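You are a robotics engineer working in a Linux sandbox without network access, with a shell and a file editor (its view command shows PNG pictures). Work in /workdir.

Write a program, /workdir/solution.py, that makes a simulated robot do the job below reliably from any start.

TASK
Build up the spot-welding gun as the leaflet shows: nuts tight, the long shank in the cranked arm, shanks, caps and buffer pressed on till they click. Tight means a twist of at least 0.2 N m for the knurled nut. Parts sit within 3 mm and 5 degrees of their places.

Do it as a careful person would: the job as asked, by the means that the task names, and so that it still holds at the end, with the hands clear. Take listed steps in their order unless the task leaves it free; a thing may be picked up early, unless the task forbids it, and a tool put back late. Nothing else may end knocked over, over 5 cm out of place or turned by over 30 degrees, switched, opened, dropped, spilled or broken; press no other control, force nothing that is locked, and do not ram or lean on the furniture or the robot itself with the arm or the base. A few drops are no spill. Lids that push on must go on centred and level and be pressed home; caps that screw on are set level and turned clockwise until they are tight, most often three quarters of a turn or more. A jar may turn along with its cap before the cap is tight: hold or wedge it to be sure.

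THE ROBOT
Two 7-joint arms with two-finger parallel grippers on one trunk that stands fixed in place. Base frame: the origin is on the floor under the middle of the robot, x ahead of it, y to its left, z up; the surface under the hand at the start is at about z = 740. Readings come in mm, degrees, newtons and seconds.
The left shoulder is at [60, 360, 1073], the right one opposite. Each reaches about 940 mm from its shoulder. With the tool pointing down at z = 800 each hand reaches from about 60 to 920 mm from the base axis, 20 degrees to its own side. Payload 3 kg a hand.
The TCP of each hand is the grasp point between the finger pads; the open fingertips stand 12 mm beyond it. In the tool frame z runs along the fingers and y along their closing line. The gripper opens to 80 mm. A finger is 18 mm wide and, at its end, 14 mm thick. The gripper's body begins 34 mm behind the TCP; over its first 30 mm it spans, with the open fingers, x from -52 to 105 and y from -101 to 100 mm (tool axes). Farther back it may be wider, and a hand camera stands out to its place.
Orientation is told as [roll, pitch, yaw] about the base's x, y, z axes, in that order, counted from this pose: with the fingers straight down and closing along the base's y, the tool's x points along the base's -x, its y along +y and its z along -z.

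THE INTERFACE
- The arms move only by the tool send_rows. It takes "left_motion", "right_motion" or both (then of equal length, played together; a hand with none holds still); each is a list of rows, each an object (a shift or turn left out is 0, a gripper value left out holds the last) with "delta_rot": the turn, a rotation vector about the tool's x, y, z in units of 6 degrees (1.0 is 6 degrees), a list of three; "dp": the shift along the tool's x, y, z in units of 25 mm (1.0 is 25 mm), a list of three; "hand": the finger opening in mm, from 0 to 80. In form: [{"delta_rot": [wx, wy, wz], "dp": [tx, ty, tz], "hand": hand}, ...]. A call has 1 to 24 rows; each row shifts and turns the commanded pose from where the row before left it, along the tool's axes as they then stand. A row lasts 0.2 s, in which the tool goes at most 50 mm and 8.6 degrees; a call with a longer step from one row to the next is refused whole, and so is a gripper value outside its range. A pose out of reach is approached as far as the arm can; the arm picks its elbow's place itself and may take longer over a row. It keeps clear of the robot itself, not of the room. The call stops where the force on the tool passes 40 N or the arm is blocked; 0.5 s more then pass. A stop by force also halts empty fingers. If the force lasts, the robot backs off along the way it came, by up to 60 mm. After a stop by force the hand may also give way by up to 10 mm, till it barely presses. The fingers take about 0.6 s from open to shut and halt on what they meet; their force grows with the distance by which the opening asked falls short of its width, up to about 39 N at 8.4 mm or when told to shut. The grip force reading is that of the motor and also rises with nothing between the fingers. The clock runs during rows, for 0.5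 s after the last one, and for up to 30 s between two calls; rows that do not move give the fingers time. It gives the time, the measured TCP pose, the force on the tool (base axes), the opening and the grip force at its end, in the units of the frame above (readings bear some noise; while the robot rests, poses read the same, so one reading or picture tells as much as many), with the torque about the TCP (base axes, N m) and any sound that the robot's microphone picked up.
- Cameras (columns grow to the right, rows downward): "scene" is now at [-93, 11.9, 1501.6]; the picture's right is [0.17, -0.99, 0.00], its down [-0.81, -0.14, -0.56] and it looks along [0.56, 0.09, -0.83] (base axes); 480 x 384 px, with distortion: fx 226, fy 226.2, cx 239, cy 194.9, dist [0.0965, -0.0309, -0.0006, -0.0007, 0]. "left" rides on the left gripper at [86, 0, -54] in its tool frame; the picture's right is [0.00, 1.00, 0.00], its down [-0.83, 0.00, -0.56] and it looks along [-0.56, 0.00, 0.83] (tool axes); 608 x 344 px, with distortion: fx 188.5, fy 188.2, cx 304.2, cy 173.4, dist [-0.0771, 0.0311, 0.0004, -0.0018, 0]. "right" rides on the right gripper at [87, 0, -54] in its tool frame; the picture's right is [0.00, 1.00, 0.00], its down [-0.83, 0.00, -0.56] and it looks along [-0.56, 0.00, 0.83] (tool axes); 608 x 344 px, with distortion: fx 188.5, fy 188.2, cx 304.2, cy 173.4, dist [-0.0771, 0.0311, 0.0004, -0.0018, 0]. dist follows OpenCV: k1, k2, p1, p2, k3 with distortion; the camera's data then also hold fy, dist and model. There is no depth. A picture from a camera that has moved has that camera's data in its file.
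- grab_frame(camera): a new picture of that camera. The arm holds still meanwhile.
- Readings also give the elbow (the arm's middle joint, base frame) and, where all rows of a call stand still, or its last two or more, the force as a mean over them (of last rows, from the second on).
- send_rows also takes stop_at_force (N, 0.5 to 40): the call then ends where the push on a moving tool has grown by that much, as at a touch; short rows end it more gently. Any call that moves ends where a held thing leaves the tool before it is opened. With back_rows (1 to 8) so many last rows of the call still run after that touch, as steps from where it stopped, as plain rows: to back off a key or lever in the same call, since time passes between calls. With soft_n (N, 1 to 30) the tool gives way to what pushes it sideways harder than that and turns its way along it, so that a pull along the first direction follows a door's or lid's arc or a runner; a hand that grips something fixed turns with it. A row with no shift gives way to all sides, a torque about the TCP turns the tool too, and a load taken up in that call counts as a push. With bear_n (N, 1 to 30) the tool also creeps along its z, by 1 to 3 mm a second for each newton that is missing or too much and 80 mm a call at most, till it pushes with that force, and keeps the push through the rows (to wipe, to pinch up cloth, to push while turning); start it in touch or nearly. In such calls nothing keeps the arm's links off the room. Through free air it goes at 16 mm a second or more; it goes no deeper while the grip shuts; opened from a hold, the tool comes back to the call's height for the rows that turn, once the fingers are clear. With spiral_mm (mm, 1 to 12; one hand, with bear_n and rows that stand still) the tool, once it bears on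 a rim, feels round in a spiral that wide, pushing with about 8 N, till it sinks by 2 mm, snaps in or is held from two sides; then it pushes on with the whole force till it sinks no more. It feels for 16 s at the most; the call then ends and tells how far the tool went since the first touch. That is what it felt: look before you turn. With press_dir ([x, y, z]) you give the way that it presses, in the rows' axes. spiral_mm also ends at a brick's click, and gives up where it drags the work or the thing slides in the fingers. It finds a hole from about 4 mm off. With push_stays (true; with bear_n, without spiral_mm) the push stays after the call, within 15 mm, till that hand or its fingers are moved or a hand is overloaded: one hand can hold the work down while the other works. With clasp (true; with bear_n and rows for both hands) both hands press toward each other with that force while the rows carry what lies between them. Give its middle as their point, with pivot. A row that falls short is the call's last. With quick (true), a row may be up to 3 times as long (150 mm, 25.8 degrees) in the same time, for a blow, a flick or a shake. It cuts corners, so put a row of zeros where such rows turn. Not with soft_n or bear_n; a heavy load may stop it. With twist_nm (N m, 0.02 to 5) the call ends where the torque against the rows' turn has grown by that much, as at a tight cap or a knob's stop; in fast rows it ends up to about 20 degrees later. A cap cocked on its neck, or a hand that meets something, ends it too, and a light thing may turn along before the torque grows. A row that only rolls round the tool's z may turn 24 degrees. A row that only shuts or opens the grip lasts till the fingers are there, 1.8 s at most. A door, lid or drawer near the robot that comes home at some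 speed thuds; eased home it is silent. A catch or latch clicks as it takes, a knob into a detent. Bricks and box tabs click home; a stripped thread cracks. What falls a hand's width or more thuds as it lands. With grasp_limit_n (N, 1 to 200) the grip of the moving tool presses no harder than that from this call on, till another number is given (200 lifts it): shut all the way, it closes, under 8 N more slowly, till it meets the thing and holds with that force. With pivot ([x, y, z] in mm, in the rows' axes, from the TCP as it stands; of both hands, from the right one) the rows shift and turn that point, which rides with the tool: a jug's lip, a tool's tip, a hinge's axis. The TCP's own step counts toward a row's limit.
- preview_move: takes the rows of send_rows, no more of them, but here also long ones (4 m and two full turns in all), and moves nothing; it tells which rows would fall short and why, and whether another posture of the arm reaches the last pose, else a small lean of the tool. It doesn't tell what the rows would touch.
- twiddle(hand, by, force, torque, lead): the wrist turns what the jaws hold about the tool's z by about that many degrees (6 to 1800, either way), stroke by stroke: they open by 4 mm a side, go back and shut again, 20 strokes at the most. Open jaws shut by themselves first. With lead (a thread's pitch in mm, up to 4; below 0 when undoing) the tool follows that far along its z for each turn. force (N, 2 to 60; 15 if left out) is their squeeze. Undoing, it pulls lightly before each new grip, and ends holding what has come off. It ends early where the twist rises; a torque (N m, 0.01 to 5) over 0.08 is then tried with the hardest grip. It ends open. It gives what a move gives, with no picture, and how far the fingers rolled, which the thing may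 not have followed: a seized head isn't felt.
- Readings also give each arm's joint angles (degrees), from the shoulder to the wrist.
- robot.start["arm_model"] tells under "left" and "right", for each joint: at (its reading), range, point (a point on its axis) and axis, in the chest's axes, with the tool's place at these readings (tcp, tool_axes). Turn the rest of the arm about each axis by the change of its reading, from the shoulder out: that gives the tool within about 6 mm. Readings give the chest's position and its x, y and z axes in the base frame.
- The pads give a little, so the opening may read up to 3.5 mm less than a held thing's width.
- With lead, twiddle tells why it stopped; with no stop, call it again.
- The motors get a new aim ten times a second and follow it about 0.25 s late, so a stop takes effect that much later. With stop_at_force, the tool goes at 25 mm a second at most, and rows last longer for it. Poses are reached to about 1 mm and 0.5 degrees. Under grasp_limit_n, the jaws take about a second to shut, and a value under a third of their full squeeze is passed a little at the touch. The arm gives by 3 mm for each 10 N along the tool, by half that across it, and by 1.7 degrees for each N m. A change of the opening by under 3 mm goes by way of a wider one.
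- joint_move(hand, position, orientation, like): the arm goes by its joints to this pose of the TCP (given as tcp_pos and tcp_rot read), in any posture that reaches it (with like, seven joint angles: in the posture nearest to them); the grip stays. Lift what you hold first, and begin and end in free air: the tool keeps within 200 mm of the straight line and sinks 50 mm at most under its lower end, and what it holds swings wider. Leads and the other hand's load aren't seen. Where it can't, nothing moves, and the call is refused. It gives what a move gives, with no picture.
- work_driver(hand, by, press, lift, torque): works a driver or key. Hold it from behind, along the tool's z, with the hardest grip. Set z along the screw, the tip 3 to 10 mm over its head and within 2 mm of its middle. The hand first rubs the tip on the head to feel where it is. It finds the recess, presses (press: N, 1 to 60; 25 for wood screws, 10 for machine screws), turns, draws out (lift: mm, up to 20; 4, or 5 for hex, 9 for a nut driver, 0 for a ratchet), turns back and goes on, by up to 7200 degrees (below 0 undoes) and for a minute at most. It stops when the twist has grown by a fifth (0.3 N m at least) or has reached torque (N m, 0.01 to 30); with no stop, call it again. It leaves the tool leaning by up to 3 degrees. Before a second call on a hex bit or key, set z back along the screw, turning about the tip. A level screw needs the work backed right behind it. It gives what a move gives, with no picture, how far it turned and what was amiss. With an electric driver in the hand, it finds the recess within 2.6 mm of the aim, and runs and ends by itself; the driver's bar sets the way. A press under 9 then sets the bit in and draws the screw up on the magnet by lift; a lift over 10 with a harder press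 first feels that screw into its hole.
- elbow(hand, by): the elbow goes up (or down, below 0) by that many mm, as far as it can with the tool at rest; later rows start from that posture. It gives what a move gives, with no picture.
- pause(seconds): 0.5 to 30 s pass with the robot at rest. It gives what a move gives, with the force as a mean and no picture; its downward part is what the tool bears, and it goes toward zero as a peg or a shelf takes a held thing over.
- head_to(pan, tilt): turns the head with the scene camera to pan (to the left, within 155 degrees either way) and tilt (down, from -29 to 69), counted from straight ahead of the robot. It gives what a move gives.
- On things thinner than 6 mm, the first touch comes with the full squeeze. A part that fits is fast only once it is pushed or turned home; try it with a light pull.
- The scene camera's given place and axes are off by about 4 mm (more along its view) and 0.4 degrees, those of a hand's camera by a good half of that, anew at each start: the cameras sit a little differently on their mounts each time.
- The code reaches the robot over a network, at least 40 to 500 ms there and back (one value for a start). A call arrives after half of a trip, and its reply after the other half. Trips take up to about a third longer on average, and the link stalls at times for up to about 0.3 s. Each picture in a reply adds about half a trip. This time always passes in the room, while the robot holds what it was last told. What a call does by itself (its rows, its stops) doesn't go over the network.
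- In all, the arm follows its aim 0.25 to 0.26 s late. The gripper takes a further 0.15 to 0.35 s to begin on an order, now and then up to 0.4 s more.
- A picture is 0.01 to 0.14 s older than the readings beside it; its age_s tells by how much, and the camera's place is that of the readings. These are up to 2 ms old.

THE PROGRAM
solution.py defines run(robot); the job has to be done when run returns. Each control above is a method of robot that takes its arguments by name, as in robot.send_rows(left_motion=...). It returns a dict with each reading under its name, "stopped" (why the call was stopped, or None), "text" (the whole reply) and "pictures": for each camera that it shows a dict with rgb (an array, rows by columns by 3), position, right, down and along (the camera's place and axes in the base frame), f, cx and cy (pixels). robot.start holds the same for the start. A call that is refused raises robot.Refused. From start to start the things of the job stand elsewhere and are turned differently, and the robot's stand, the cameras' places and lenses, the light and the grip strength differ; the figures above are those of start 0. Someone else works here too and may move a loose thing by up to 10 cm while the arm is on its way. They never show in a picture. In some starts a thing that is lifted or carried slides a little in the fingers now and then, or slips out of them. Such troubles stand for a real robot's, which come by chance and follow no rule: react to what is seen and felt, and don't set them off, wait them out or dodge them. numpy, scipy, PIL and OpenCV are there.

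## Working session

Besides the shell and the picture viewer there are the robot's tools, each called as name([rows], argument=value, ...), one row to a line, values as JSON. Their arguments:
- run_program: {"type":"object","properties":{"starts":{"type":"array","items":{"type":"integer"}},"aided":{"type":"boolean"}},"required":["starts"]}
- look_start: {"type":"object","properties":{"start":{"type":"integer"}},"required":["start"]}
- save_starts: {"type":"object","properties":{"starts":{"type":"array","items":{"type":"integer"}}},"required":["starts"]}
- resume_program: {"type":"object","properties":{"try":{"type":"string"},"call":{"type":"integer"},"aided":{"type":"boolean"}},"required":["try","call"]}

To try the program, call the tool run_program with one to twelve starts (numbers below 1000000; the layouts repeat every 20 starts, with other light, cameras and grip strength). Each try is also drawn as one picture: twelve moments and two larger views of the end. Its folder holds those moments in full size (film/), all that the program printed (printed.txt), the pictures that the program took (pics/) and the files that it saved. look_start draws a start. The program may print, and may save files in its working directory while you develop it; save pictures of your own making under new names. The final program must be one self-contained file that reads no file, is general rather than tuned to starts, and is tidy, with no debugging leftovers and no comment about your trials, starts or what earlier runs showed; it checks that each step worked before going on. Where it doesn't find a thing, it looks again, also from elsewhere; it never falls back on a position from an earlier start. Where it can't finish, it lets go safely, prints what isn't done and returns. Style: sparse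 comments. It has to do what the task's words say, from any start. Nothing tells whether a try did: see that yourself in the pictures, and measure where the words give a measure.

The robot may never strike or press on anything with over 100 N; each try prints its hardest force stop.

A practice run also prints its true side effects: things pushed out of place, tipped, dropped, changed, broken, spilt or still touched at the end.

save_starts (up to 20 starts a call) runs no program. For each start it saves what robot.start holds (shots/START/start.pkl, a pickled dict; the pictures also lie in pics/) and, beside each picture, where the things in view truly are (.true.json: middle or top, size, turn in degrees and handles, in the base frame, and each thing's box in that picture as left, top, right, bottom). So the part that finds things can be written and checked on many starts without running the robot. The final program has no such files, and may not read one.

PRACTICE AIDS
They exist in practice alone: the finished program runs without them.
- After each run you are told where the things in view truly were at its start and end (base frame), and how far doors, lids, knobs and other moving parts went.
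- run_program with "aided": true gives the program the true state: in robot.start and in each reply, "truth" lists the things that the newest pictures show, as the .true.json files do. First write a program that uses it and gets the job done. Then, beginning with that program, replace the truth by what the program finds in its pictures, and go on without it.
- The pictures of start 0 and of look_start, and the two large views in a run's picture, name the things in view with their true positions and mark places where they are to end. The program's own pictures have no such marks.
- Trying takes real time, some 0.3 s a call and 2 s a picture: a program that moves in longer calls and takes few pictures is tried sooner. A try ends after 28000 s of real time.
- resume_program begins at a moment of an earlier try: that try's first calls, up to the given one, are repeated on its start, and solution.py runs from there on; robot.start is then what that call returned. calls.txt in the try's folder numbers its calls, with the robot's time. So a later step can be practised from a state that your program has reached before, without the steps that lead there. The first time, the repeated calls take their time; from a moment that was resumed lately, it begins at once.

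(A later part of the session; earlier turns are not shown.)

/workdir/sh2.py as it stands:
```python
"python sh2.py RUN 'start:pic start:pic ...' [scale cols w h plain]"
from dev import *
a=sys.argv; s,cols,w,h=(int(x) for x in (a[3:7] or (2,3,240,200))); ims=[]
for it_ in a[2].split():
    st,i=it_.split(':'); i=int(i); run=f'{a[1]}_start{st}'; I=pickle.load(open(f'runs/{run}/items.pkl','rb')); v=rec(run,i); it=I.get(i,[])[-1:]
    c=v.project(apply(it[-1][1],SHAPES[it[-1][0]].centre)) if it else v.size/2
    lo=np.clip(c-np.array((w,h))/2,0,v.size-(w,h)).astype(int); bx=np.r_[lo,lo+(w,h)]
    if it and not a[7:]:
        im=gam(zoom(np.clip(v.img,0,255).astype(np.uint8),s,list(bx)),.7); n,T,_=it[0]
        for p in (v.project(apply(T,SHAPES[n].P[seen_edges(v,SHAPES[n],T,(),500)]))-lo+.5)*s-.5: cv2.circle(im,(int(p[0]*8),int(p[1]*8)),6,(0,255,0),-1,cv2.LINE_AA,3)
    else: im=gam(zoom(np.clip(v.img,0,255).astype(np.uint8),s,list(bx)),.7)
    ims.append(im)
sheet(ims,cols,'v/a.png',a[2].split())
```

View /workdir/v/a.png

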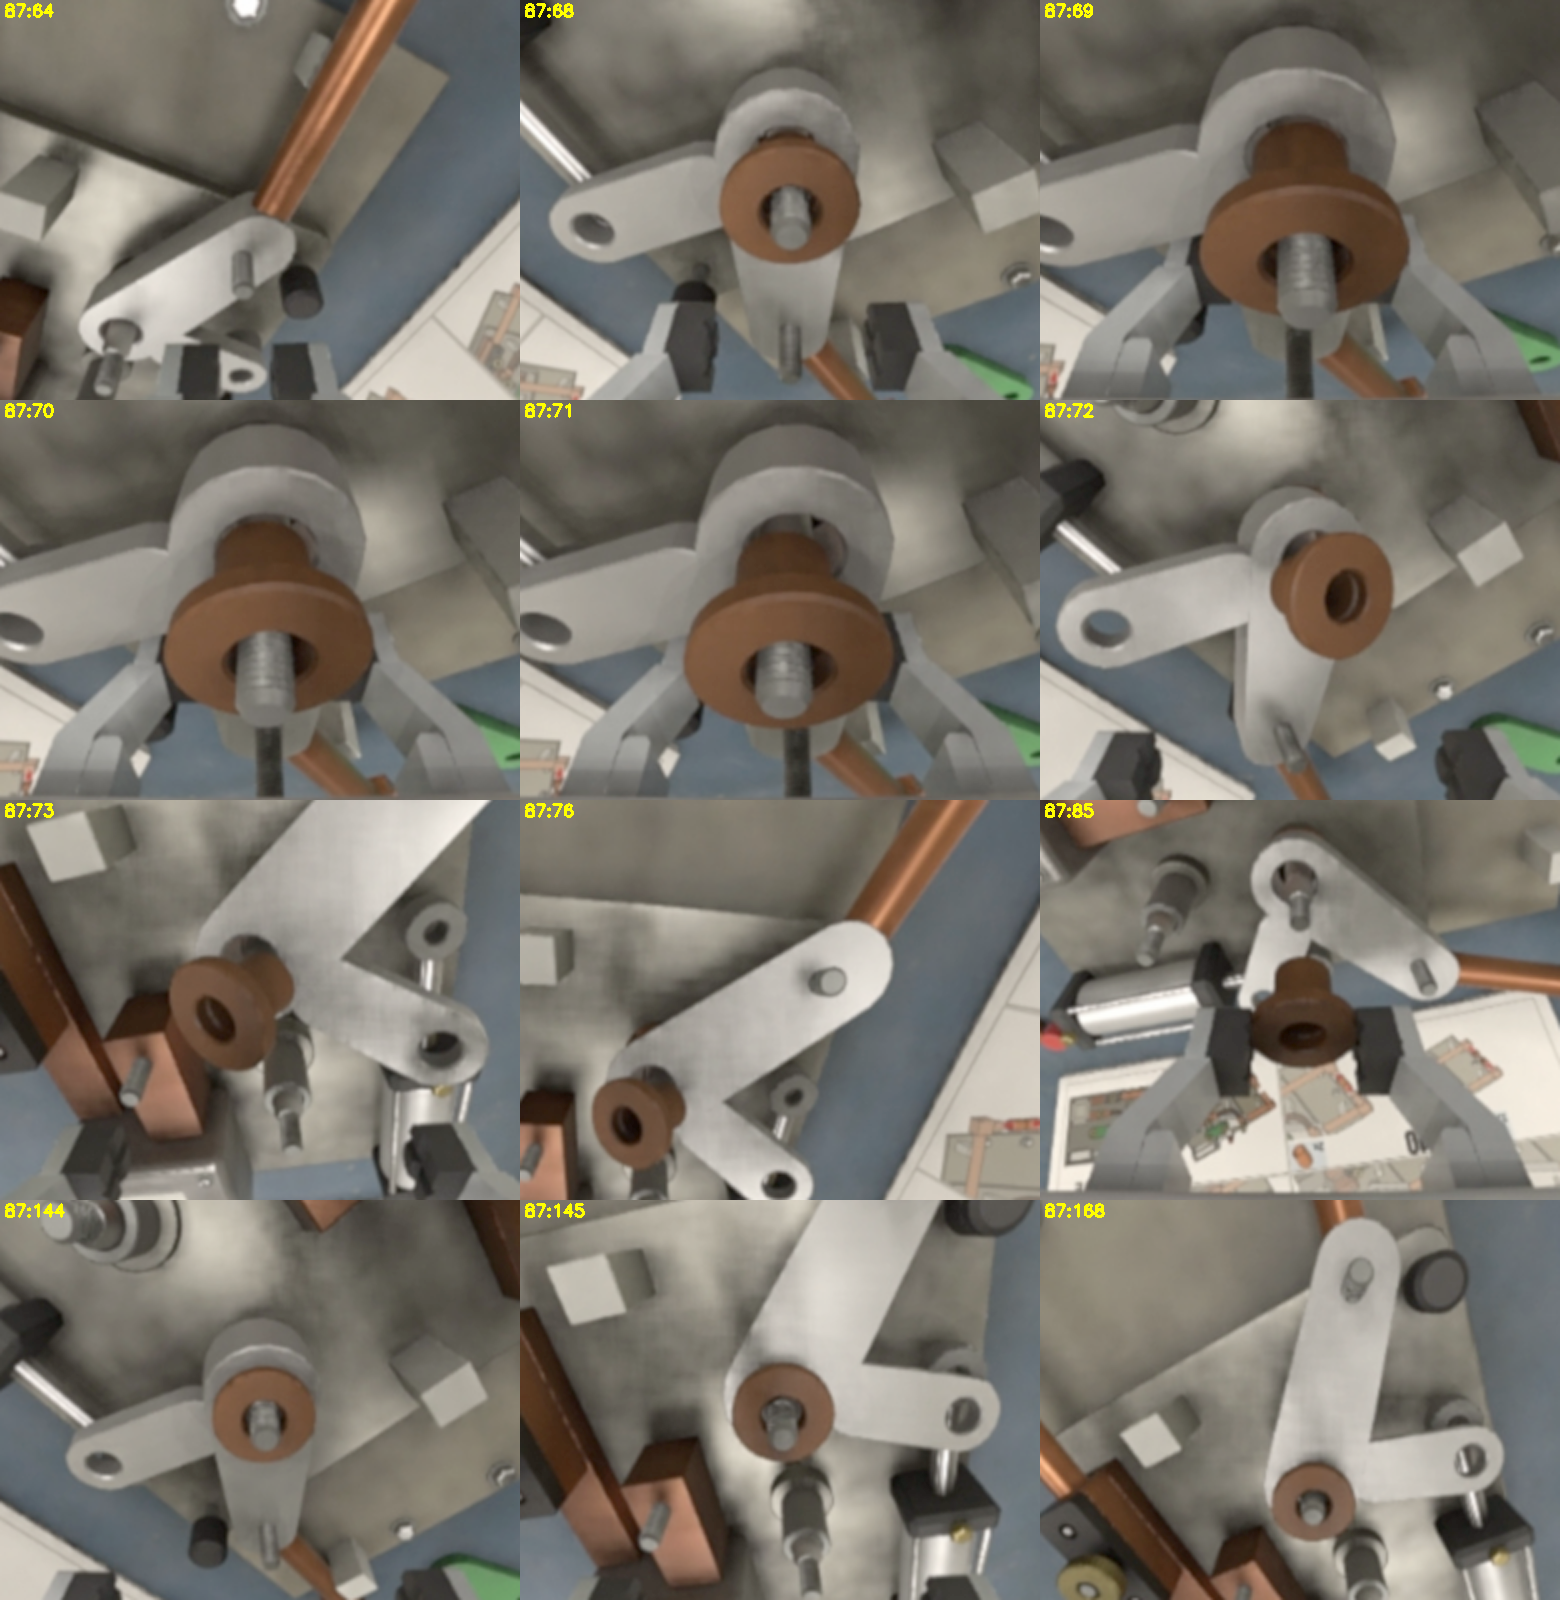

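```bash
cd /workdir && export OMP_NUM_THREADS=1 PYTHONPATH=.:$PYTHONPATH; python lg.py 020_start83 14 v 2>/dev/null | head -52 | cut -c1-290; python sh2.py 020 '83:100 83:101 83:102 83:103' 3 2 260 200
```

```text
STEP 14 nut t1569.8 pic98
 choose 0.4 fit L0/0 y-59 nut [326.9 -236.6 747.6] t0 <T[1.1 -0.4 -0.6] t0> 1s
    [827] l 1  t1573.1 [505.1 189.1 874.5] r[1.7 0.4 44.4] F[-0.3 -0.3 -0.5] M[0.02 0.0 0.03] gap 23.3 gf 0.0 q[20 9 1 141 -1 32 66] 
    [828] l 19  t1577.8 [328.5 -237.5 800.0] r[0.0 0.0 -60.0] F[0.0 -0.4 -1.0] M[0.0 0.01 0.01] gap 39.1 gf 0.0 q[45 43 22 101 -23 40 20] 
    [829] pic 99 left
  approach p99 q0.79 off [0.4 -0.8 0.0] 0.0  <T[0.7 0.4 -0.6] t0>
    [830] l 7 {'stop_at_force': 6} t1580.5 [327.4 -237.5 774.6] r[0.0 0.0 -60.0] F[-0.8 0.3 0.4] M[-0.02 0.0 -0.01] gap 39.1 gf 0.1 q[46 46 21 100 -24 38 21] 
    [831] l 1  t1581.4 [328.0 -236.5 774.5] r[0.0 0.0 -60.0] F[-0.3 0.0 -0.1] M[0.02 0.02 0.0] gap 39.1 gf 0.0 q[46 46 21 101 -24 38 21] 
    [832] l 8 {'stop_at_force': 5} t1583.8 [329.2 -237.4 756.4] r[0.0 0.0 -60.0] F[0.3 0.6 -0.4] M[0.0 0.0 -0.01] gap 39.1 gf 0.1 q[47 48 20 99 -25 37 21] 
    [833] l 2  t1585.4 [329.4 -237.3 756.5] r[0.0 0.0 -60.0] F[0.4 -0.1 0.2] M[0.01 -0.01 -0.01] gap 24.4 gf 40.0 q[47 48 20 99 -25 37 21] 
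    [834] pic 100 left
    [835] l 4 {'stop_at_force': 16} t1587.5 [329.5 -237.3 765.9] r[0.0 0.0 -60.0] F[-0.3 0.4 -0.1] M[-0.04 0.0 0.0] gap 24.4 gf 40.1 q[47 47 20 100 -25 38 21] 
  take gap 24.4/25.2 q0.72  <T[0.4 0.6 -0.2] t0>
    [836] l 4  t1589.3 [329.4 -237.6 840.0] r[0.0 0.0 -60.0] F[0.3 1.2 -0.6] M[-0.06 0.03 0.0] gap 24.4 gf 39.5 q[44 39 24 102 -21 44 19] 
  elbow sag 66
    [837] l elbow {'by': 200} t1590.5 [329.1 -237.7 840.2] r[0.0 0.0 -60.0] F[-0.6 0.3 -0.1] M[0.03 0.01 -0.04] gap 24.4 gf 39.8 q[50 37 17 102 -15 42 15] 
    [838] l 12  t1593.7 [489.9 105.4 855.8] r[0.0 -0.5 -90.3] F[-7.3 -22.1 4.3] M[-0.16 0.06 -0.04] gap 24.4 gf 40.0 q[9 15 20 138 -10 29 -53] 
    [839] l 1  t1594.7 [490.6 114.1 855.1] r[-0.5 0.2 -90.4] F[-18.0 -22.2 6.7] M[-0.14 0.12 -0.12] gap 24.5 gf 39.4 q[8 15 20 138 -10 30 -54] 
    [840] pic 101 left
 !hold p101 0.43/0.72 [0.0 0.0 0.0] [0.0 0.0 0.0]  <T[1.2 -9.3 1.2] t1>
    [841] l 1  t1596.6 [490.9 114.1 855.0] r[-0.5 0.2 -90.6] F[-22.3 -21.2 13.2] M[-0.14 0.14 -0.15] gap 24.2 gf 39.6 q[8 15 20 138 -10 30 -54] 
    [842] l 6 {'stop_at_force': 5} t1598.2 [490.9 113.9 855.1] r[-0.5 0.1 -90.7] F[-3.2 -3.1 2.3] M[-0.04 0.03 -0.01] gap 23.8 gf 39.8 q[8 15 20 138 -10 30 -54] {row 3 (left hand): touch"}
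 !bring failed gap 23.8
 !set_down
    [843] l 17  t1603.9 [485.4 111.3 853.0] r[0.9 0.0 -72.2] F[3.9 3.5 0.8] M[0.01 0.06 0.09] gap 23.8 gf 39.7 q[12 14 17 139 -10 27 -34] {row 4 (left hand): the force on the tool passed its limit at 51 N (the readings are from after the stop)'}
 !unwind left [12.3 13.8 17.1 139.2 -10.2 27.3 -34.3]
    [844] l 10  t1605.3 [486.4 113.2 863.2] r[1.0 0.3 -72.0] F[2.4 0.1 -3.0] M[0.02 -0.02 -0.02] gap 23.9 gf 39.9 q[12 12 18 139 -10 29 -35] {row 3 (left hand): the force on the tool passed its limit at 40 N (the readings are from after the stop)'}
    [845] l 15  t1607.0 [481.7 111.9 861.2] r[1.7 -0.3 -58.9] F[5.4 1.6 -0.9] M[-0.08 0.12 0.05] gap 23.9 gf 39.9 q[14 12 16 140 -10 28 -21] {row 4 (left hand): the force on the tool passed its limit at 50 N (the readings are from after the stop)'}
 !travel failed left [351.0 50.6 777.8] [480.4 112.1 861.4] stopped in row 4 (left hand): the force on the tool passed its limit at 50 N (the readings are from after the stop)
    [846] l 24 {'stop_at_force': 3} t1608.4 [482.5 112.3 861.7] r[1.5 -0.1 -59.2] F[1.6 1.0 0.9] M[-0.02 0.15 0.02] gap 23.9 gf 40.3 q[14 12 16 140 -10 28 -21] {row 3 (left hand): touch"}
    [847] l 2  t1610.0 [482.2 111.0 861.2] r[1.5 -0.1 -59.1] F[-0.1 0.7 -0.7] M[-0.02 0.02 0.03] gap 37.7 gf 0.1 q[14 12 16 140 -10 28 -21] 
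    [848] l 3  t1611.3 [481.5 111.7 896.3] r[1.5 -0.1 -59.1] F[0.2 0.2 -0.1] M[-0.02 0.06 0.0] gap 37.7 gf 0.0 q[13 7 17 140 -6 33 -24] 
 !search nut [480.3 113.1 775.0]
    [849] l 9  t1614.0 [503.5 111.0 878.3] r[0.2 -0.1 -0.4] F[-0.2 -0.1 -0.1] M[0.01 0.01 -0.02] gap 79.9 gf 0.0 q[19 12 10 136 -4 32 32] 
    [850] pic 102 left
    [851] l 7  t1616.8 [498.6 129.0 878.7] r[-0.3 -0.1 44.3] F[-0.1 0.0 -0.1] M[0.01 0.01 0.03] gap 79.9 gf 0.1 q[23 10 5 139 -2 31 73] 
    [852] pic 103 left
    [853] l 16  t1621.2 [487.4 90.7 879.0] r[0.0 0.0 -75.3] F[-0.1 0.1 0.4] M[-0.02 0.0 -0.01] gap 79.9 gf 0.0 q[12 12 20 136 -8 32 -38] 
    [854] pic 104 left
  register p104 host [-1.2 0.1 35.0] -2.8  <T[0.4 0.1 0.0] t0 y-0>
 !review 3 last p104 forgot [] found [] missing ['nut']
    [855] l 4  t1628.5 [575.5 151.4 897.6] r[0.0 0.1 -92.6] F[-1.1 -1.2 0.3] M[0.04 -0.04 -0.02] gap 79.9 gf 0.0 q[3 17 19 126 -9 39 -65] 
    [856] pic 105 left
    [857] l 6  t1631.0 [469.0 207.3 897.1] r[0.2 -0.1 -55.4] F[0.3 -0.1 -0.4] M[-0.01 0.03 -0.03] gap 79.9 gf 0.0 q[4 -1 17 150 0 31 -35] 
    [858] pic 106 left
    [859] l 5  t1633.4 [384.4 114.7 898.3] r[-0.3 0.0 -36.7] F[0.1 1.1 -0.9] M[0.02 0.02 0.01] gap 79.9 gf 0.0 q[12 -6 26 155 6 30 -4] 
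    [860] pic 107 left
    [861] l 5  t1635.8 [450.5 9.9 897.2] r[0.1 0.1 -6.7] F[-0.6 0.1 -0.1] M[-0.01 0.03 -0.01] gap 79.9 gf 0.0 q[16 13 26 132 -9 37 42] 
    [862] pic 108 left
    [863] l 7  t1638.6 [577.0 48.6 897.0] r[0.2 -0.2 39.3] F[0.3 -0.2 -0.2] M[-0.04 0.02 -0.04] gap 79.9 gf 0.1 q[18 23 14 115 -8 43 76] 
    [864] pic 109 left
 !review 8 last p109 forgot [] found [] missing ['nut']
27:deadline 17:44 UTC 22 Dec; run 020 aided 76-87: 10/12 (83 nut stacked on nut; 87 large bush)
```

View /workdir/v/a.png

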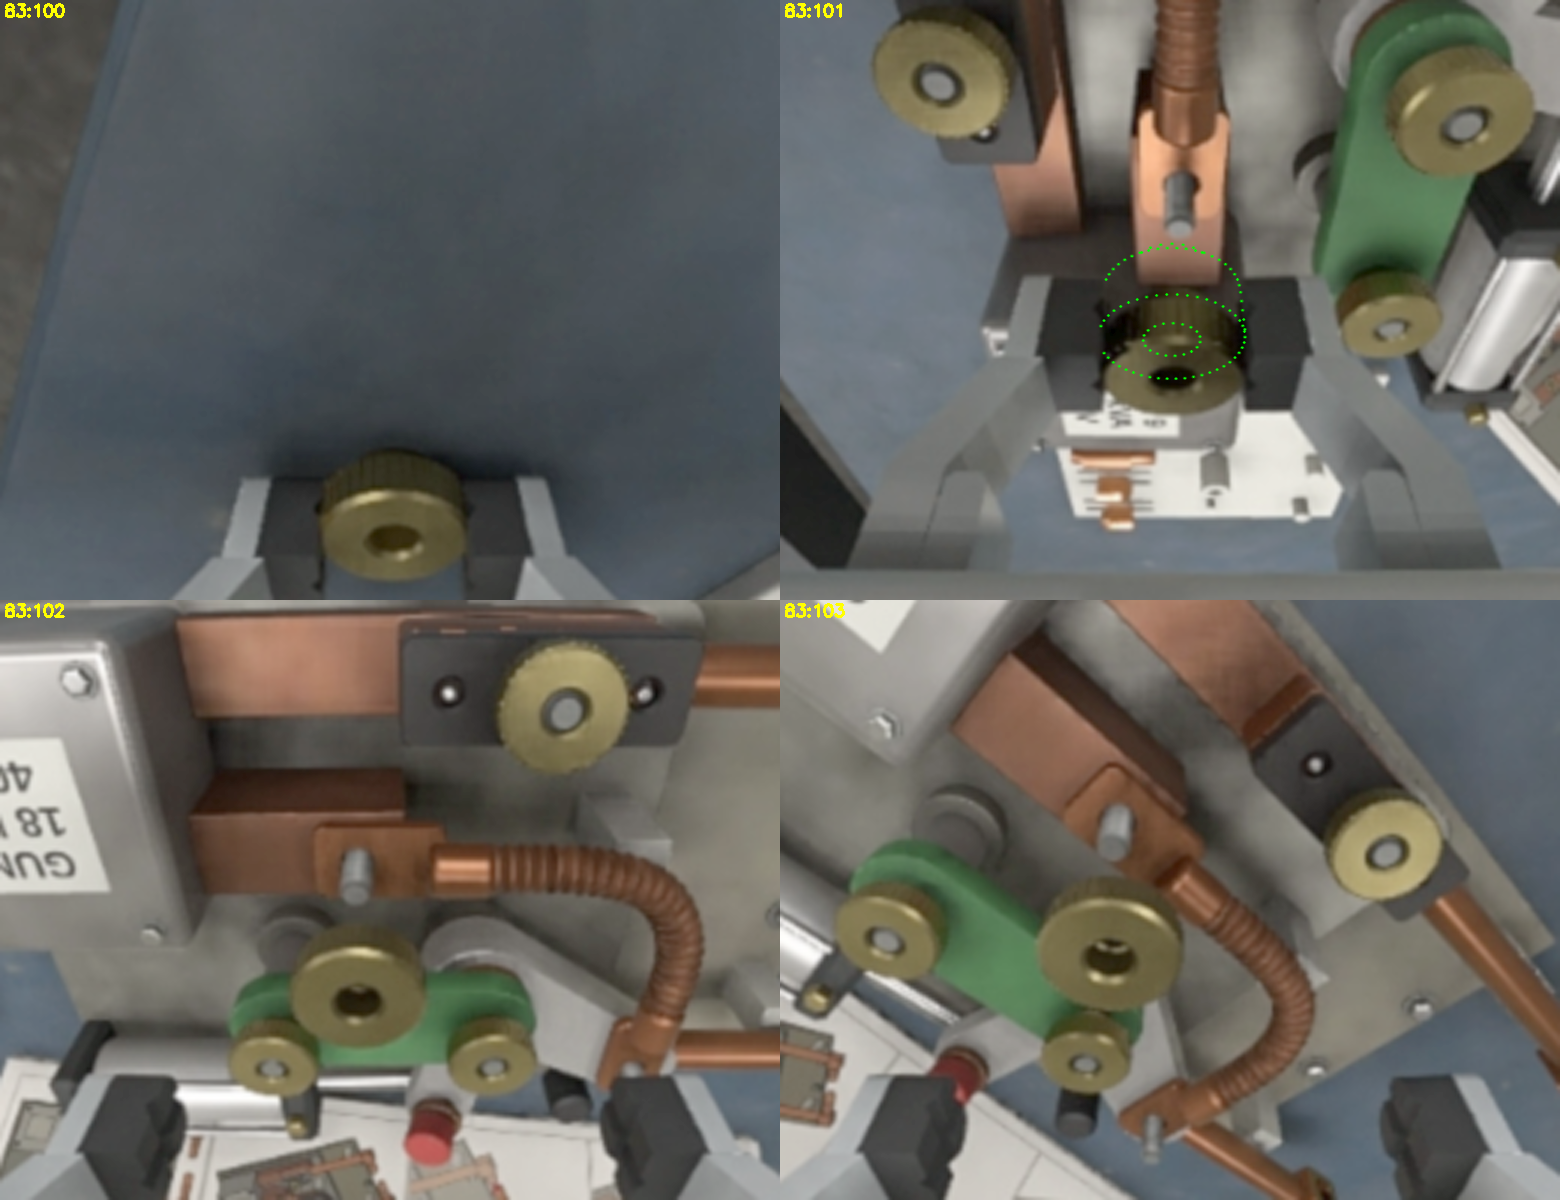

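```bash
cd /workdir && cat src/f_move.py; grep -n "STUDS" src/*.py; sed -n 80,175p src/e_plan.py
```

```text
def at_height(T, z):
    return shift(0, 0, z - T[2, 3]) @ T


def route(bench, arm, goal, gap):
    """A way up, and a way round and down to the goal, that keep the hand and its load clear of everything."""
    start, load = arm.aim, arm.load
    around = bench.obstacles(goal[:3, 3], 2000, load and load.part)
    moving = [(s, np.eye(4)) for s in finger_solids(gap) + HAND_BODY]
    moving = Bulk(moving + ([(s, load.held) for s in load.part.shape.solids] if load else []))
    best = -np.inf, None
    for height, inward in sorted(itertools.product((70, 100, 135, 170, 230, 320, 400), (0, 60, 120, -60)),
                                 key=lambda o: o[0] + 1.5 * abs(o[1])):
        A, B = (at_height(T, max(T[2, 3], BENCH_LEVEL + height)) for T in (start, goal))
        swing = eased(arm.arc(A, B, inward), 42)
        room = min(min(around.clearance(moving, T), moving.lowest(T) - BENCH_LEVEL - 15) for T in [A] + swing)
        room -= 100 * max(0, max(map(arm.strain, swing)) - max(0.9, arm.strain(start), arm.strain(goal)))
        if room > best[0]:
            rise = straight(start, A, 30) if A[2, 3] > start[2, 3] + 1 else []
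            sink = straight(B, goal, 30) if B[2, 3] > goal[2, 3] + 1 else []
            best = room, rise, swing + sink
        if room > 18:
            break
    return best[1:]


def vantage(bench, arm, point, distance, swing=0):
    """The cost and pose for a look at a point, from the shoulder's side or swung round from there."""
    wish = heading(point - arm.shoulder) + swing
    options = []
    for turned, pitch, farther in itertools.product(range(-180, 180, 30), (0, 15, 30), (0, 50)):
        T = tool_pose(point, wish + turned, pitch) @ shift(-CAMERA - (distance + farther) * SIGHT)
        options.append((2 * effort(arm, T) + abs(turned) / 60 + pitch / 20 + farther / 40, T))
    around = bench.obstacles(point, 500)
    for cost, T in sorted(options, key=lambda o: o[0]):
        if cost < np.inf and around.clearance(hand_bulk(80), T) > 20:
            eye = apply(T, CAMERA)
            if not GUN.blocks(apply(inv(bench.gun), eye), apply(inv(bench.gun), [point + 12 * Z]))[0] or point[2] > BENCH_LEVEL + 30:
                return cost, T
    return np.inf, None
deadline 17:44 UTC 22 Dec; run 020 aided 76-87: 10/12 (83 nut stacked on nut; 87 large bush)
src/b_model.py:7:STUDS = {'clamp': (-6, -100, 81), 'pivot': (0, 0, 86), 'post': (64, 0, 86), 'terminal': (38, -54, 75)}
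src/b_model.py:28:    *[Solid(post(x, y, 3.8, 31, z), 'steel', edges=False) for x, y, z in STUDS.values()],
src/e_plan.py:100:            terminal = apply(self.gun, (*STUDS['terminal'][:2], 55))

class Bench:
    def __init__(self, gun, tray, leaflet):
        self.gun, self.tray, self.leaflet = gun, tray, leaflet
        self.outline, self.parts, self.step = None, [], None
        self.empty_grabs = []

    def things(self, without=None):
        fixed = [(GUN, self.gun), (TRAY, self.tray), (LEAFLET, self.leaflet)]
        return fixed + [(p.shape, p.pose) for p in self.parts if p is not without]

    def loose(self, name=None):
        return [p for p in self.parts if p.step is None and name in (None, p.name)]

    def fitted(self, name):
        return next(p for p in self.parts if p.step and p.name == name)

    def seat(self, step):
        T = (self.gun if step.host == 'gun' else self.fitted(step.host).pose) @ step.seat
        if step.name == 'shunt':
            terminal = apply(self.gun, (*STUDS['terminal'][:2], 55))
            T = at(*terminal, heading(apply(T, (*FAR_LUG, 0)) - terminal) - heading(FAR_LUG))
        return T

    def move_host(self, host, pose):
        host.pose = pose
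        for part in self.parts:
            if part.step and part.step.host == host.name:
                part.pose = self.seat(part.step)

    def obstacles(self, near, reach, without=None, above=0):
        """The solids within reach of a point that stand higher than a level."""
        placed = [(s, T) for shape, T in self.things(without) for s in shape.solids
                  if norm(apply(T, s.centre) - near) < reach + s.radius and apply(T, s.points)[:, 2].max() > above]
        return Bulk(placed or [(LEAFLET.solids[0], self.leaflet)])

    def ground(self, part):
        """The level that the fingers have to stay above: the tray's pegs leave room under a part, its cradles take some."""
        point = apply(inv(self.tray), (*part.centre[:2], BENCH_LEVEL + 4))
        if TRAY.solids[0].distance(point)[0] > 0:
            return part.floor
        in_cradle = part.lying and abs(point[1] + 60) < 32 and min(abs(point[0] - x) for x in CRADLES) < 4
        return BENCH_LEVEL + 11 if in_cradle else min(part.floor, BENCH_LEVEL + 8)

    def levels_under(self, point, without=None):
        """The heights of the surfaces that lie over and under the point."""
        levels = {BENCH_LEVEL}
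        for shape, T in self.things(without):
            for solid in shape.solids if norm((apply(T, shape.centre) - point)[:2]) < shape.radius else []:
                top = apply(T, solid.points)[:, 2].max()
                if solid.distance(apply(inv(T), (*point[:2], top - 0.5)))[0] < 0:
                    levels.add(round(top, 1))
        return levels

    def headroom(self, part, things=None):
        """How well the part clears what overhangs it when it is lifted straight up."""
        floor, reach = part.floor, 50 + part.shape.radius
        over = [(s, T) for shape, T in things or self.things(part) for s in shape.solids
                if norm(apply(T, s.centre) - part.centre) < reach + s.radius and apply(T, s.points)[:, 2].min() > floor + 4]
        return min(Bulk(over).clearance(part_bulk(part.name), shift(0, 0, h) @ part.pose) for h in (8, 20, 32, 45)) if over else 25

    def admits(self, part):
        """Whether the part can lie so: it touches something, and is not sunk in a block of the gun. It may stand on a post."""
        P = apply(inv(self.gun) @ part.pose, np.vstack([part.shape.P[::3], part.shape.centre]))
        sunk = -min(s.distance(P).min() for s in GUN.solids if s.paint != 'steel' or s.radius > 35)
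        air = min(part.floor - BENCH_LEVEL, self.obstacles(part.centre, part.shape.radius).clearance(part_bulk(part.name), part.pose))
        inside = any(other.shape.distance(apply(inv(other.pose), part.centre))[0] < 0 for other in self.parts if other.step)
        return sunk < 4.5 and air < 3.5 and part.floor > BENCH_LEVEL - 2.5 and not inside

    def margin(self, part, T):
        """How far inside the bench's edges the part would be."""
        return -self.outline.distance(apply(T, part.shape.points)).max()

    @contextlib.contextmanager
    def supposing(self, part, pose):
        before, part.pose = part.pose, pose
        yield
        part.pose = before


def spun_to(pose, direction):
    """The pose of a round part, turned about its own axis till its y lies toward the direction."""
    return pose @ turn(Z, heading(direction @ pose[:3, :3]) - 90)


def on_bench(shape, T, level=BENCH_LEVEL):
    return shift(0, 0, level - apply(T, shape.points)[:, 2].min()) @ T


def crowding(clearance, needed=1.0):
    return np.inf if clearance < needed else 4 * (max(0, 9 - clearance) / 8) ** 2


def effort(arm, T):
    strain = arm.strain(T)
    return np.inf if strain > 1 else 2 * strain ** 2 + 2 * strain ** 6
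```

```bash
cd /workdir && for s in 76 77 78 79 80 81 82 84 85 86; do python lg.py 020_start$s | grep -v '!search\|!review 3.*missing \[\]\|set_down\|!seen\|!shake\|SURVEY\|relay' | cut -c1-170 | awk '/^STEP/{s=$0;next} {if(s){print substr(s,1,22);s=""} print}'; done
```

```text
== 020_start76
STEP 0 straight arm t8
 !push failed calls 22 at [0.8 -0.1 5.3] drop 0 misses  [] pitch 0
STEP 10 side plate t77
 choose 7.2 drag left [-42.4 42.4] True side plate [421.8 149.2 746.3] t0 <T[1.2 -0.2 -1.3] t0 y0> 6s
STEP 13 shunt t1197.6 
 choose 6.9 drag left [31.8 31.8] True shunt [631.6 301.1 748.1] t0 <T[0.4 -1.1 -1.1] t0 y0> 6s
STEP 18 cap t1779.3 pi
 !reseat short shank 4:15.8 15:15.3 rock9 ['snap', 'pop']
 !reseat short shank 4:15.7 15:15.5 ['snap', 'pop', 'snap']
STEP 19 cap t1968.3 pi
 !reseat long shank 4:15.2 15:14.9 ['snap', 'pop', 'snap']
STEP 20 check
END calls 1376 pics 128 sim 2138.1 real 3104 cpu 179 MB 271
== 020_start77
STEP 0 straight arm t8
 !travel failed right [446.6 209.2 859.7] [318.8 229.2 839.8] None
 !bring failed gap 0.0
 !travel failed right [446.3 209.7 860.8] [345.1 234.2 840.1] None
 !bring failed gap 0.1
STEP 5 sleeve t552.8 p
 !travel failed left [545.6 77.0 875.2] [468.7 -37.4 860.7] stopped in row 8 (left hand): the held thing left the tool; the commanded pose is now the measured one
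 !bring failed gap 0.0
STEP 7 large bush t716
 !push calls 35 at [-0.5 -0.0 3.7] drop 3 misses [0.4 0.5] [] pitch 0
STEP 13 shunt t1280.4 
 !hold p97 1.41/0.72 [1.8 0.5 -1.8] [2.2 -0.6 2.3]  <T[-0.2 0.2 -2.4] t0 y0>
 !hold p98 1.02/0.74 [-0.2 0.5 -3.6] [4.0 -1.3 -0.4]  <T[-0.7 -0.2 -2.2] t3 y-0>
STEP 18 cap t1809.9 pi
 !reseat short shank 4:15.6 15:15.3 rock9 ['snap', 'pop']
STEP 19 cap t1935.5 pi
 !reseat long shank 4:15.4 15:15.0 rock3 ['snap', 'pop', 'snap']
STEP 20 check
END calls 1314 pics 134 sim 2093.6 real 3016 cpu 194 MB 276
== 020_start78
STEP 0 straight arm t9
 !take failed
STEP 7 large bush t808
 !push calls 28 at [-0.1 0.0 20.7] drop 3 misses [0.7 0.2] [-0.1 -0.0] [] pitch 1
STEP 10 side plate t10
 choose 7.2 drag left [-55.4 23.0] True side plate [421.7 170.5 745.7] t0 <T[-0.7 0.5 -0.7] t0 y0> 6s
STEP 13 shunt t1530.8 
 !hold p104 0.57/0.71 [-12.2 -2.0 6.2] [1.9 3.2 14.4]  <T[7.6 6.6 16.3] t15 y14>
 !not true [-7.4 -20.2 -7.4]
STEP 19 cap t2263.3 pi
 !reseat long shank 4:15.5 15:14.9 ['snap', 'pop', 'snap']
STEP 20 check
END calls 1378 pics 146 sim 2423.7 real 3381 cpu 248 MB 276
== 020_start79
STEP 1 clamp plate t22
 !travel failed left [545.5 95.7 857.2] [450.1 -175.9 839.6] None
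 !bring failed gap 0.0
 !unwind left [37.6 38.4 17.9 100.7 -16.2 43.4 3.9]
STEP 6 cranked arm t63
 !hold p57 0.95/0.62 [1.0 -1.2 3.5] [-0.4 -0.7 -2.7]  <T[-0.2 1.1 -1.5] t0 y1>
STEP 7 large bush t697
 !travel failed right [645.8 89.6 880.7] [558.8 -197.8 858.6] stopped in row 8 (right hand): the held thing left the tool; the commanded pose is now the measured one
 !bring failed gap 0.1
 !push calls 29 at [-0.8 -0.1 21.2] drop 3 misses [0.3 0.5] [-0.3 0.2] [] pitch 33
STEP 10 side plate t95
 choose 7.4 drag left [-55.4 23.0] True side plate [474.0 101.1 745.9] t0 <T[0.0 0.9 -0.9] t0 y0> 6s
STEP 15 nut t1601.5 pi
 !travel failed right [663.9 149.6 853.1] [591.8 -399.8 875.3] stopped in row 5 (right hand): the held thing left the tool; the commanded pose is now the measured one
 !bring failed gap 0.0
STEP 18 cap t1955.8 pi
 !reseat short shank 4:15.5 15:15.2 rock9 ['snap', 'pop']
 !reseat short shank 4:15.5 15:15.2 rock9 ['snap', 'pop']
 !reseat short shank 4:15.6 15:15.2 rock9 ['snap', 'pop']
 !reseat short shank 4:15.4 15:15.2 ['snap', 'pop', 'snap', 'pop']
 !reseat long shank 4:15.3* 15:15.1 ['snap', 'pop', 'snap', 'pop', 'pop', 'snap']
STEP 19 cap t2390.2 pi
 !reseat long shank 4:15.9 15:15.1 ['snap', 'pop', 'snap']
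STEP 20 check
END calls 1567 pics 148 sim 2567.1 real 3660 cpu 204 MB 271
== 020_start80
STEP 1 clamp plate t17
 !take failed
 !push calls 36 at [2.0 -0.0 -0.3] drop 0 misses [0.0 -0.7] [0.6 0.8] [-0.8 0.2] [] pitch 1
STEP 5 sleeve t522.6 p
 !push failed calls 22 at [1.1 0.6 25.2] drop 0 misses  [] pitch 8
STEP 7 large bush t679
 !push calls 29 at [-0.4 0.4 20.6] drop 3 misses [0.5 0.1] [0.0 0.2] [] pitch 10
STEP 10 side plate t91
 choose 8.2 drag right [-60.0 0.0] True side plate [330.8 110.4 746.0] t0 <T[0.2 0.6 -1.0] t0 y0> 5s
 choose 7.0 drag right [-45.0 0.0] True side plate [314.2 111.7 745.1] t0 <T[-0.2 0.3 -0.1] t0 y0> 5s
 choose 7.1 drag right [-41.6 17.2] True side plate [309.5 112.3 745.4] t0 <T[0.5 -0.3 -0.4] t0 y-1> 6s
STEP 13 shunt t1432.3 
 !hold p104 1.00/0.74 [0.1 0.3 -5.0] [5.1 -2.8 -0.2]  <T[-0.3 -0.2 -1.8] t5 y-1>
 !not true [-0.0 0.5 3.0]
 !push calls 32 at [-1.0 0.5 1.0] drop 0 misses [-0.3 0.9] [0.0 -0.5] [2.5 1.1] [1.4 0.8] [] pitch 1
 !hold p111 1.03/0.73 [0.1 -0.4 -2.5] [-2.3 -0.3 -0.3]  <T[-0.3 -0.4 -2.1] t3 y-0>
 !not true [0.0 1.2 4.3]
STEP 18 cap t2099.8 pi
 !reseat short shank 4:15.7 15:15.4 ['snap', 'pop', 'snap']
STEP 19 cap t2207.4 pi
 !reseat long shank 4:15.5 15:14.8 ['snap', 'pop', 'snap']
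STEP 20 check
END calls 1463 pics 151 sim 2372.7 real 3314 cpu 199 MB 270
== 020_start81
STEP 0 straight arm t1
 !push failed calls 20 at [-0.3 -0.3 22.0] drop 0 misses  [] pitch 8
 !push failed calls 19 at [0.3 -0.0 21.9] drop 0 misses  [] pitch 6
STEP 3 buffer t549.3 p
 !take failed
STEP 7 large bush t825
 !push calls 28 at [-1.3 0.0 20.6] drop 3 misses [-0.8 -0.5] [0.1 -0.2] [] pitch 0
STEP 10 side plate t10
 !travel failed left [645.6 156.9 862.6] [469.1 34.4 874.7] stopped in row 5 (left hand): the held thing left the tool; the commanded pose is now the measured one
 !bring failed gap 0.2
STEP 13 shunt t1476.8 
 !hold p100 1.54/0.71 [-1.9 1.4 -2.4] [2.7 -2.0 -2.5]  <T[-0.9 1.5 -2.7] t0 y-0>
STEP 15 nut t1704.2 pi
 !travel failed right [685.7 253.1 855.2] [670.6 -196.8 819.5] stopped in row 9 (right hand): the held thing left the tool; the commanded pose is now the measured one
 !bring failed gap 0.0
STEP 19 cap t2179.3 pi
 !reseat long shank 4:15.4 15:15.1 ['snap', 'pop', 'snap']
STEP 20 check
END calls 1377 pics 143 sim 2378.6 real 3226 cpu 200 MB 271
== 020_start82
STEP 10 side plate t88
 choose 7.6 drag left [-55.4 23.0] True side plate [375.2 69.8 745.6] t0 <T[0.8 0.2 -0.6] t0 y-0> 5s
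STEP 19 cap t1955.3 pi
 !reseat long shank 4:15.5 15:15.1 rock1 ['snap', 'pop', 'snap']
STEP 20 check
END calls 1306 pics 132 sim 2186.7 real 3109 cpu 198 MB 276
== 020_start84
STEP 0 straight arm t9
 !travel failed left [689.6 568.6 776.3] [410.4 272.2 907.2] stopped in row 6 (left hand): the held thing left the tool; the commanded pose is now the measured one
STEP 19 cap t2008.3 pi
 !reseat long shank 4:15.6 15:15.1 rock1 ['snap', 'pop', 'snap']
STEP 20 check
END calls 1192 pics 122 sim 2181.3 real 3065 cpu 161 MB 271
== 020_start85
STEP 7 large bush t750
 !push calls 32 at [0.3 0.5 3.7] drop 3 misses [0.4 0.4] [] pitch 0
STEP 13 shunt t1403.3 
 !hold p91 0.61/0.70 [-4.0 -0.3 -0.3] [-0.1 3.0 4.4]  <T[1.8 2.0 7.9] t12 y4>
 !not true [-1.7 -5.4 -1.9]
STEP 18 cap t2100.1 pi
 !reseat short shank 4:15.4 15:15.4 rock9 ['snap', 'pop']
STEP 19 cap t2265.0 pi
 !push failed calls 45 at [-1.4 -0.7 9.8] drop 0 misses [-0.7 0.1] [0.4 -0.3] [0.3 1.6] [-1.1 -1.3] [0.8 0.5] [0.4 -1.6] [-1.4 1.1] [1.4 -0.3] [0.1 -0.0] [] pitch 0
 !push failed calls 45 at [-0.4 0.7 13.1] drop 0 misses [-1.3 -0.1] [0.0 1.0] [-2.7 1.0] [-0.6 -0.4] [-2.7 -0.7] [-1.8 1.0] [-1.3 -1.2] [0.5 -0.4] [-1.5 2.2] [] pitch 0
STEP 20 check
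END calls 1392 pics 140 sim 2674.7 real 3755 cpu 188 MB 271
== 020_start86
STEP 10 side plate t92
 choose 7.4 drag left [-42.4 42.4] True side plate [374.3 134.1 745.8] t0 <T[-0.3 -0.1 -0.8] t0 y-0> 6s
 !review 3 last p67 forgot [] found ['side plate [332.0 176.2 745.4] t0 <T[-0.0 -0.2 -0.4] t0 y-0>'] missing ['cap', 'cap']
STEP 18 cap t1967.2 pi
 !reseat short shank 4:15.5 15:15.4 rock9 ['snap', 'pop']
STEP 19 cap t2162.4 pi
 !reseat long shank 4:15.6 15:15.1 ['snap', 'pop', 'snap']
STEP 20 check
END calls 1176 pics 118 sim 2345.1 real 3044 cpu 159 MB 272
```

```bash
cd /workdir && export OMP_NUM_THREADS=1 PYTHONPATH=.:$PYTHONPATH; diff -rq src bak/src020; grep -n "def unit" -A3 src/a_geom.py; grep -n "def norm" -A3 src/a_geom.py; python lg.py 020_start85 19 | cut -c1-170; python lg.py 020_start85 19 v | grep -B3 -A2 "its limit" | cut -c1-250; python lg.py 020_start85 19 i 2>/dev/null| grep '^    \.' | head -48
```

```text
56:def unit(v):
57-    return v / np.maximum(norm(v), 1e-9)[..., None]
58-
59-
52:def norm(v):
53-    return np.sqrt(np.einsum('...i,...i', v, v))
54-
55-
STEP 19 cap t2265.0 pic122
 choose 1.6 fit L0/0 y-181 cap [461.9 -225.0 755.3] t89 0s
  approach p123 q0.65 off [1.8 0.5 -0.0] 2.2 
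  take gap 14.5/16.0 q0.73 
  register p125 host [-0.2 0.7 35.0] -2.0  <T[-1.2 0.1 0.7] t0 y0>
  hold p125 0.66/0.73 [0.0 0.0 0.0] [0.0 0.0 0.0] 
 !push failed calls 45 at [-1.4 -0.7 9.8] drop 0 misses [-0.7 0.1] [0.4 -0.3] [0.3 1.6] [-1.1 -1.3] [0.8 0.5] [0.4 -1.6] [-1.4 1.1] [1.4 -0.3] [0.1 -0.0] [] pitch 0
  register p126 host [-0.2 0.7 35.0] -3.5  <T[-1.4 0.9 0.7] t0 y-0>
  hold p126 0.72/0.73 [0.0 0.0 0.0] [0.0 0.0 0.0] 
 !push failed calls 45 at [-0.4 0.7 13.1] drop 0 misses [-1.3 -0.1] [0.0 1.0] [-2.7 1.0] [-0.6 -0.4] [-2.7 -0.7] [-1.8 1.0] [-1.3 -1.2] [0.5 -0.4] [-1.5 2.2] [] pitch 0
 !set_down
 !search cap [352.3 49.9 747.0]
 !review 3 last p129 forgot [] found ['cap [349.3 50.3 747.8] t89'] missing []
  register p130 host [-1.4 0.2 35.0] -4.0  <T[0.5 0.0 0.7] t0 y0>
  register p131 host [-1.8 0.3 35.0] 0.0  <T[0.0 -0.6 0.7] t0 y0>
  swing calls 13
 choose 4.4 fit L0/0 y-209 cap [349.3 50.3 747.8] t89 1s
  approach p132 q0.69 off [-0.4 0.2 0.0] 0.3 
  take gap 15.1/16.0 q0.66 
  register p134 host [-1.7 0.3 35.0] 0.3  <T[0.4 -0.6 0.7] t0 y-0>
  hold p134 0.90/0.66 [0.0 0.0 0.0] [0.0 0.0 0.0] 
  push calls 22 at [-0.6 -1.3 -5.4] drop 0 misses  [] pitch 0
  register p135 host [-0.7 0.3 35.0] -1.9  <T[0.2 -0.4 0.7] t0 y-0>
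  true [-1.2 0.6 1.1]
  register p136 host [-1.2 0.2 35.0] -2.2  <T[-0.1 -0.8 0.7] t0 y0>
  pinch 4:78.0 ^1.5 6:73.3* ['snap']
  fast ['snap']
    . at [0.2 -0.2 17.1] F [0.6 -0.3 0.6] 
    . at [-0.4 0.5 12.5] F [-0.7 0.3 4.1] 
    . at [-0.8 0.5 11.8] F [-0.1 1.2 4.8] 
    . at [-0.9 0.2 11.3] F [1.0 1.0 4.5] 
    . at [-0.6 -0.1 10.6] F [-1.3 2.0 5.7] 
    . at [-0.7 0.1 9.7] F [0.5 0.2 6.2] 
    . at [2.1 -0.5 11.8] F [-0.6 1.1 -0.5] 
    . at [1.8 -0.2 10.7] F [-0.8 0.6 -0.5] 
    . at [1.9 -0.4 10.3] F [0.5 0.6 1.8] 
    . at [1.0 -0.3 9.9] F [1.7 -0.1 5.6] 
    . at [0.4 -0.3 9.3] F [2.4 0.4 6.3] 
    . at [1.3 1.7 11.6] F [0.8 0.3 -0.4] 
    . at [0.3 0.8 9.8] F [-0.3 0.0 -0.8] 
    . at [0.7 1.0 9.5] F [-0.6 0.9 2.3] 
    . at [0.6 1.3 9.3] F [0.8 -0.7 5.4] 
    . at [0.3 1.6 9.0] F [1.4 0.2 5.2] 
    . at [-0.7 -0.4 9.8] F [0.4 -0.4 -1.0] 
    . at [-0.7 -1.1 9.1] F [-0.9 -1.4 1.6] 
    . at [-0.8 -1.2 9.0] F [-0.0 1.6 3.5] 
    . at [-1.1 -1.3 8.8] F [-0.5 0.1 6.1] 
    . at [0.4 0.9 11.1] F [0.1 0.5 -0.2] 
    . at [1.2 0.2 10.0] F [-0.2 1.1 -1.2] 
    . at [2.3 0.6 9.2] F [0.2 0.7 0.0] 
    . at [1.2 0.3 8.9] F [1.6 1.5 3.5] 
    . at [0.8 0.5 8.6] F [0.3 -1.9 5.4] 
    . at [1.5 -1.6 10.6] F [-0.3 1.4 -0.4] 
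    . at [0.6 -1.2 9.0] F [-0.6 0.2 -0.3] 
    . at [0.3 -1.5 8.7] F [0.3 0.8 2.0] 
    . at [0.3 -1.7 8.6] F [0.2 0.5 4.9] 
    . at [0.4 -1.6 8.2] F [0.4 -1.8 6.4] 
    . at [0.2 0.4 10.2] F [-0.9 0.0 -1.3] 
    . at [-0.4 0.9 8.6] F [-0.4 0.8 -0.5] 
    . at [-0.7 1.1 8.3] F [-0.5 0.0 2.5] 
    . at [-1.0 1.1 8.1] F [0.8 0.0 5.1] 
    . at [-1.4 1.1 7.6] F [1.0 0.4 7.2] 
    . at [0.8 -0.6 9.7] F [0.0 0.2 -0.8] 
    . at [1.6 0.0 8.3] F [-0.9 -0.1 0.7] 
    . at [1.3 -0.2 8.2] F [0.4 0.7 3.4] 
    . at [1.4 -0.3 7.9] F [-0.8 1.1 4.9] 
    . at [0.4 -0.2 10.2] F [-0.8 1.4 -0.3] 
    . at [0.2 0.0 9.3] F [-0.2 0.4 -0.8] 
    . at [0.5 -0.3 8.4] F [-0.4 0.6 0.8] 
    . at [0.3 -0.1 8.3] F [0.4 0.2 3.1] 
    . at [0.1 -0.0 7.9] F [0.7 1.3 5.4] 
    . at [-1.4 -0.7 9.8] F [0.3 0.2 -0.8] 
    . at [-0.2 0.4 16.2] F [-0.1 0.3 -0.4] 
    . at [-0.8 -0.0 12.4] F [0.4 0.3 3.3] 
    . at [-1.1 0.0 12.1] F [0.9 0.5 6.2] 
```

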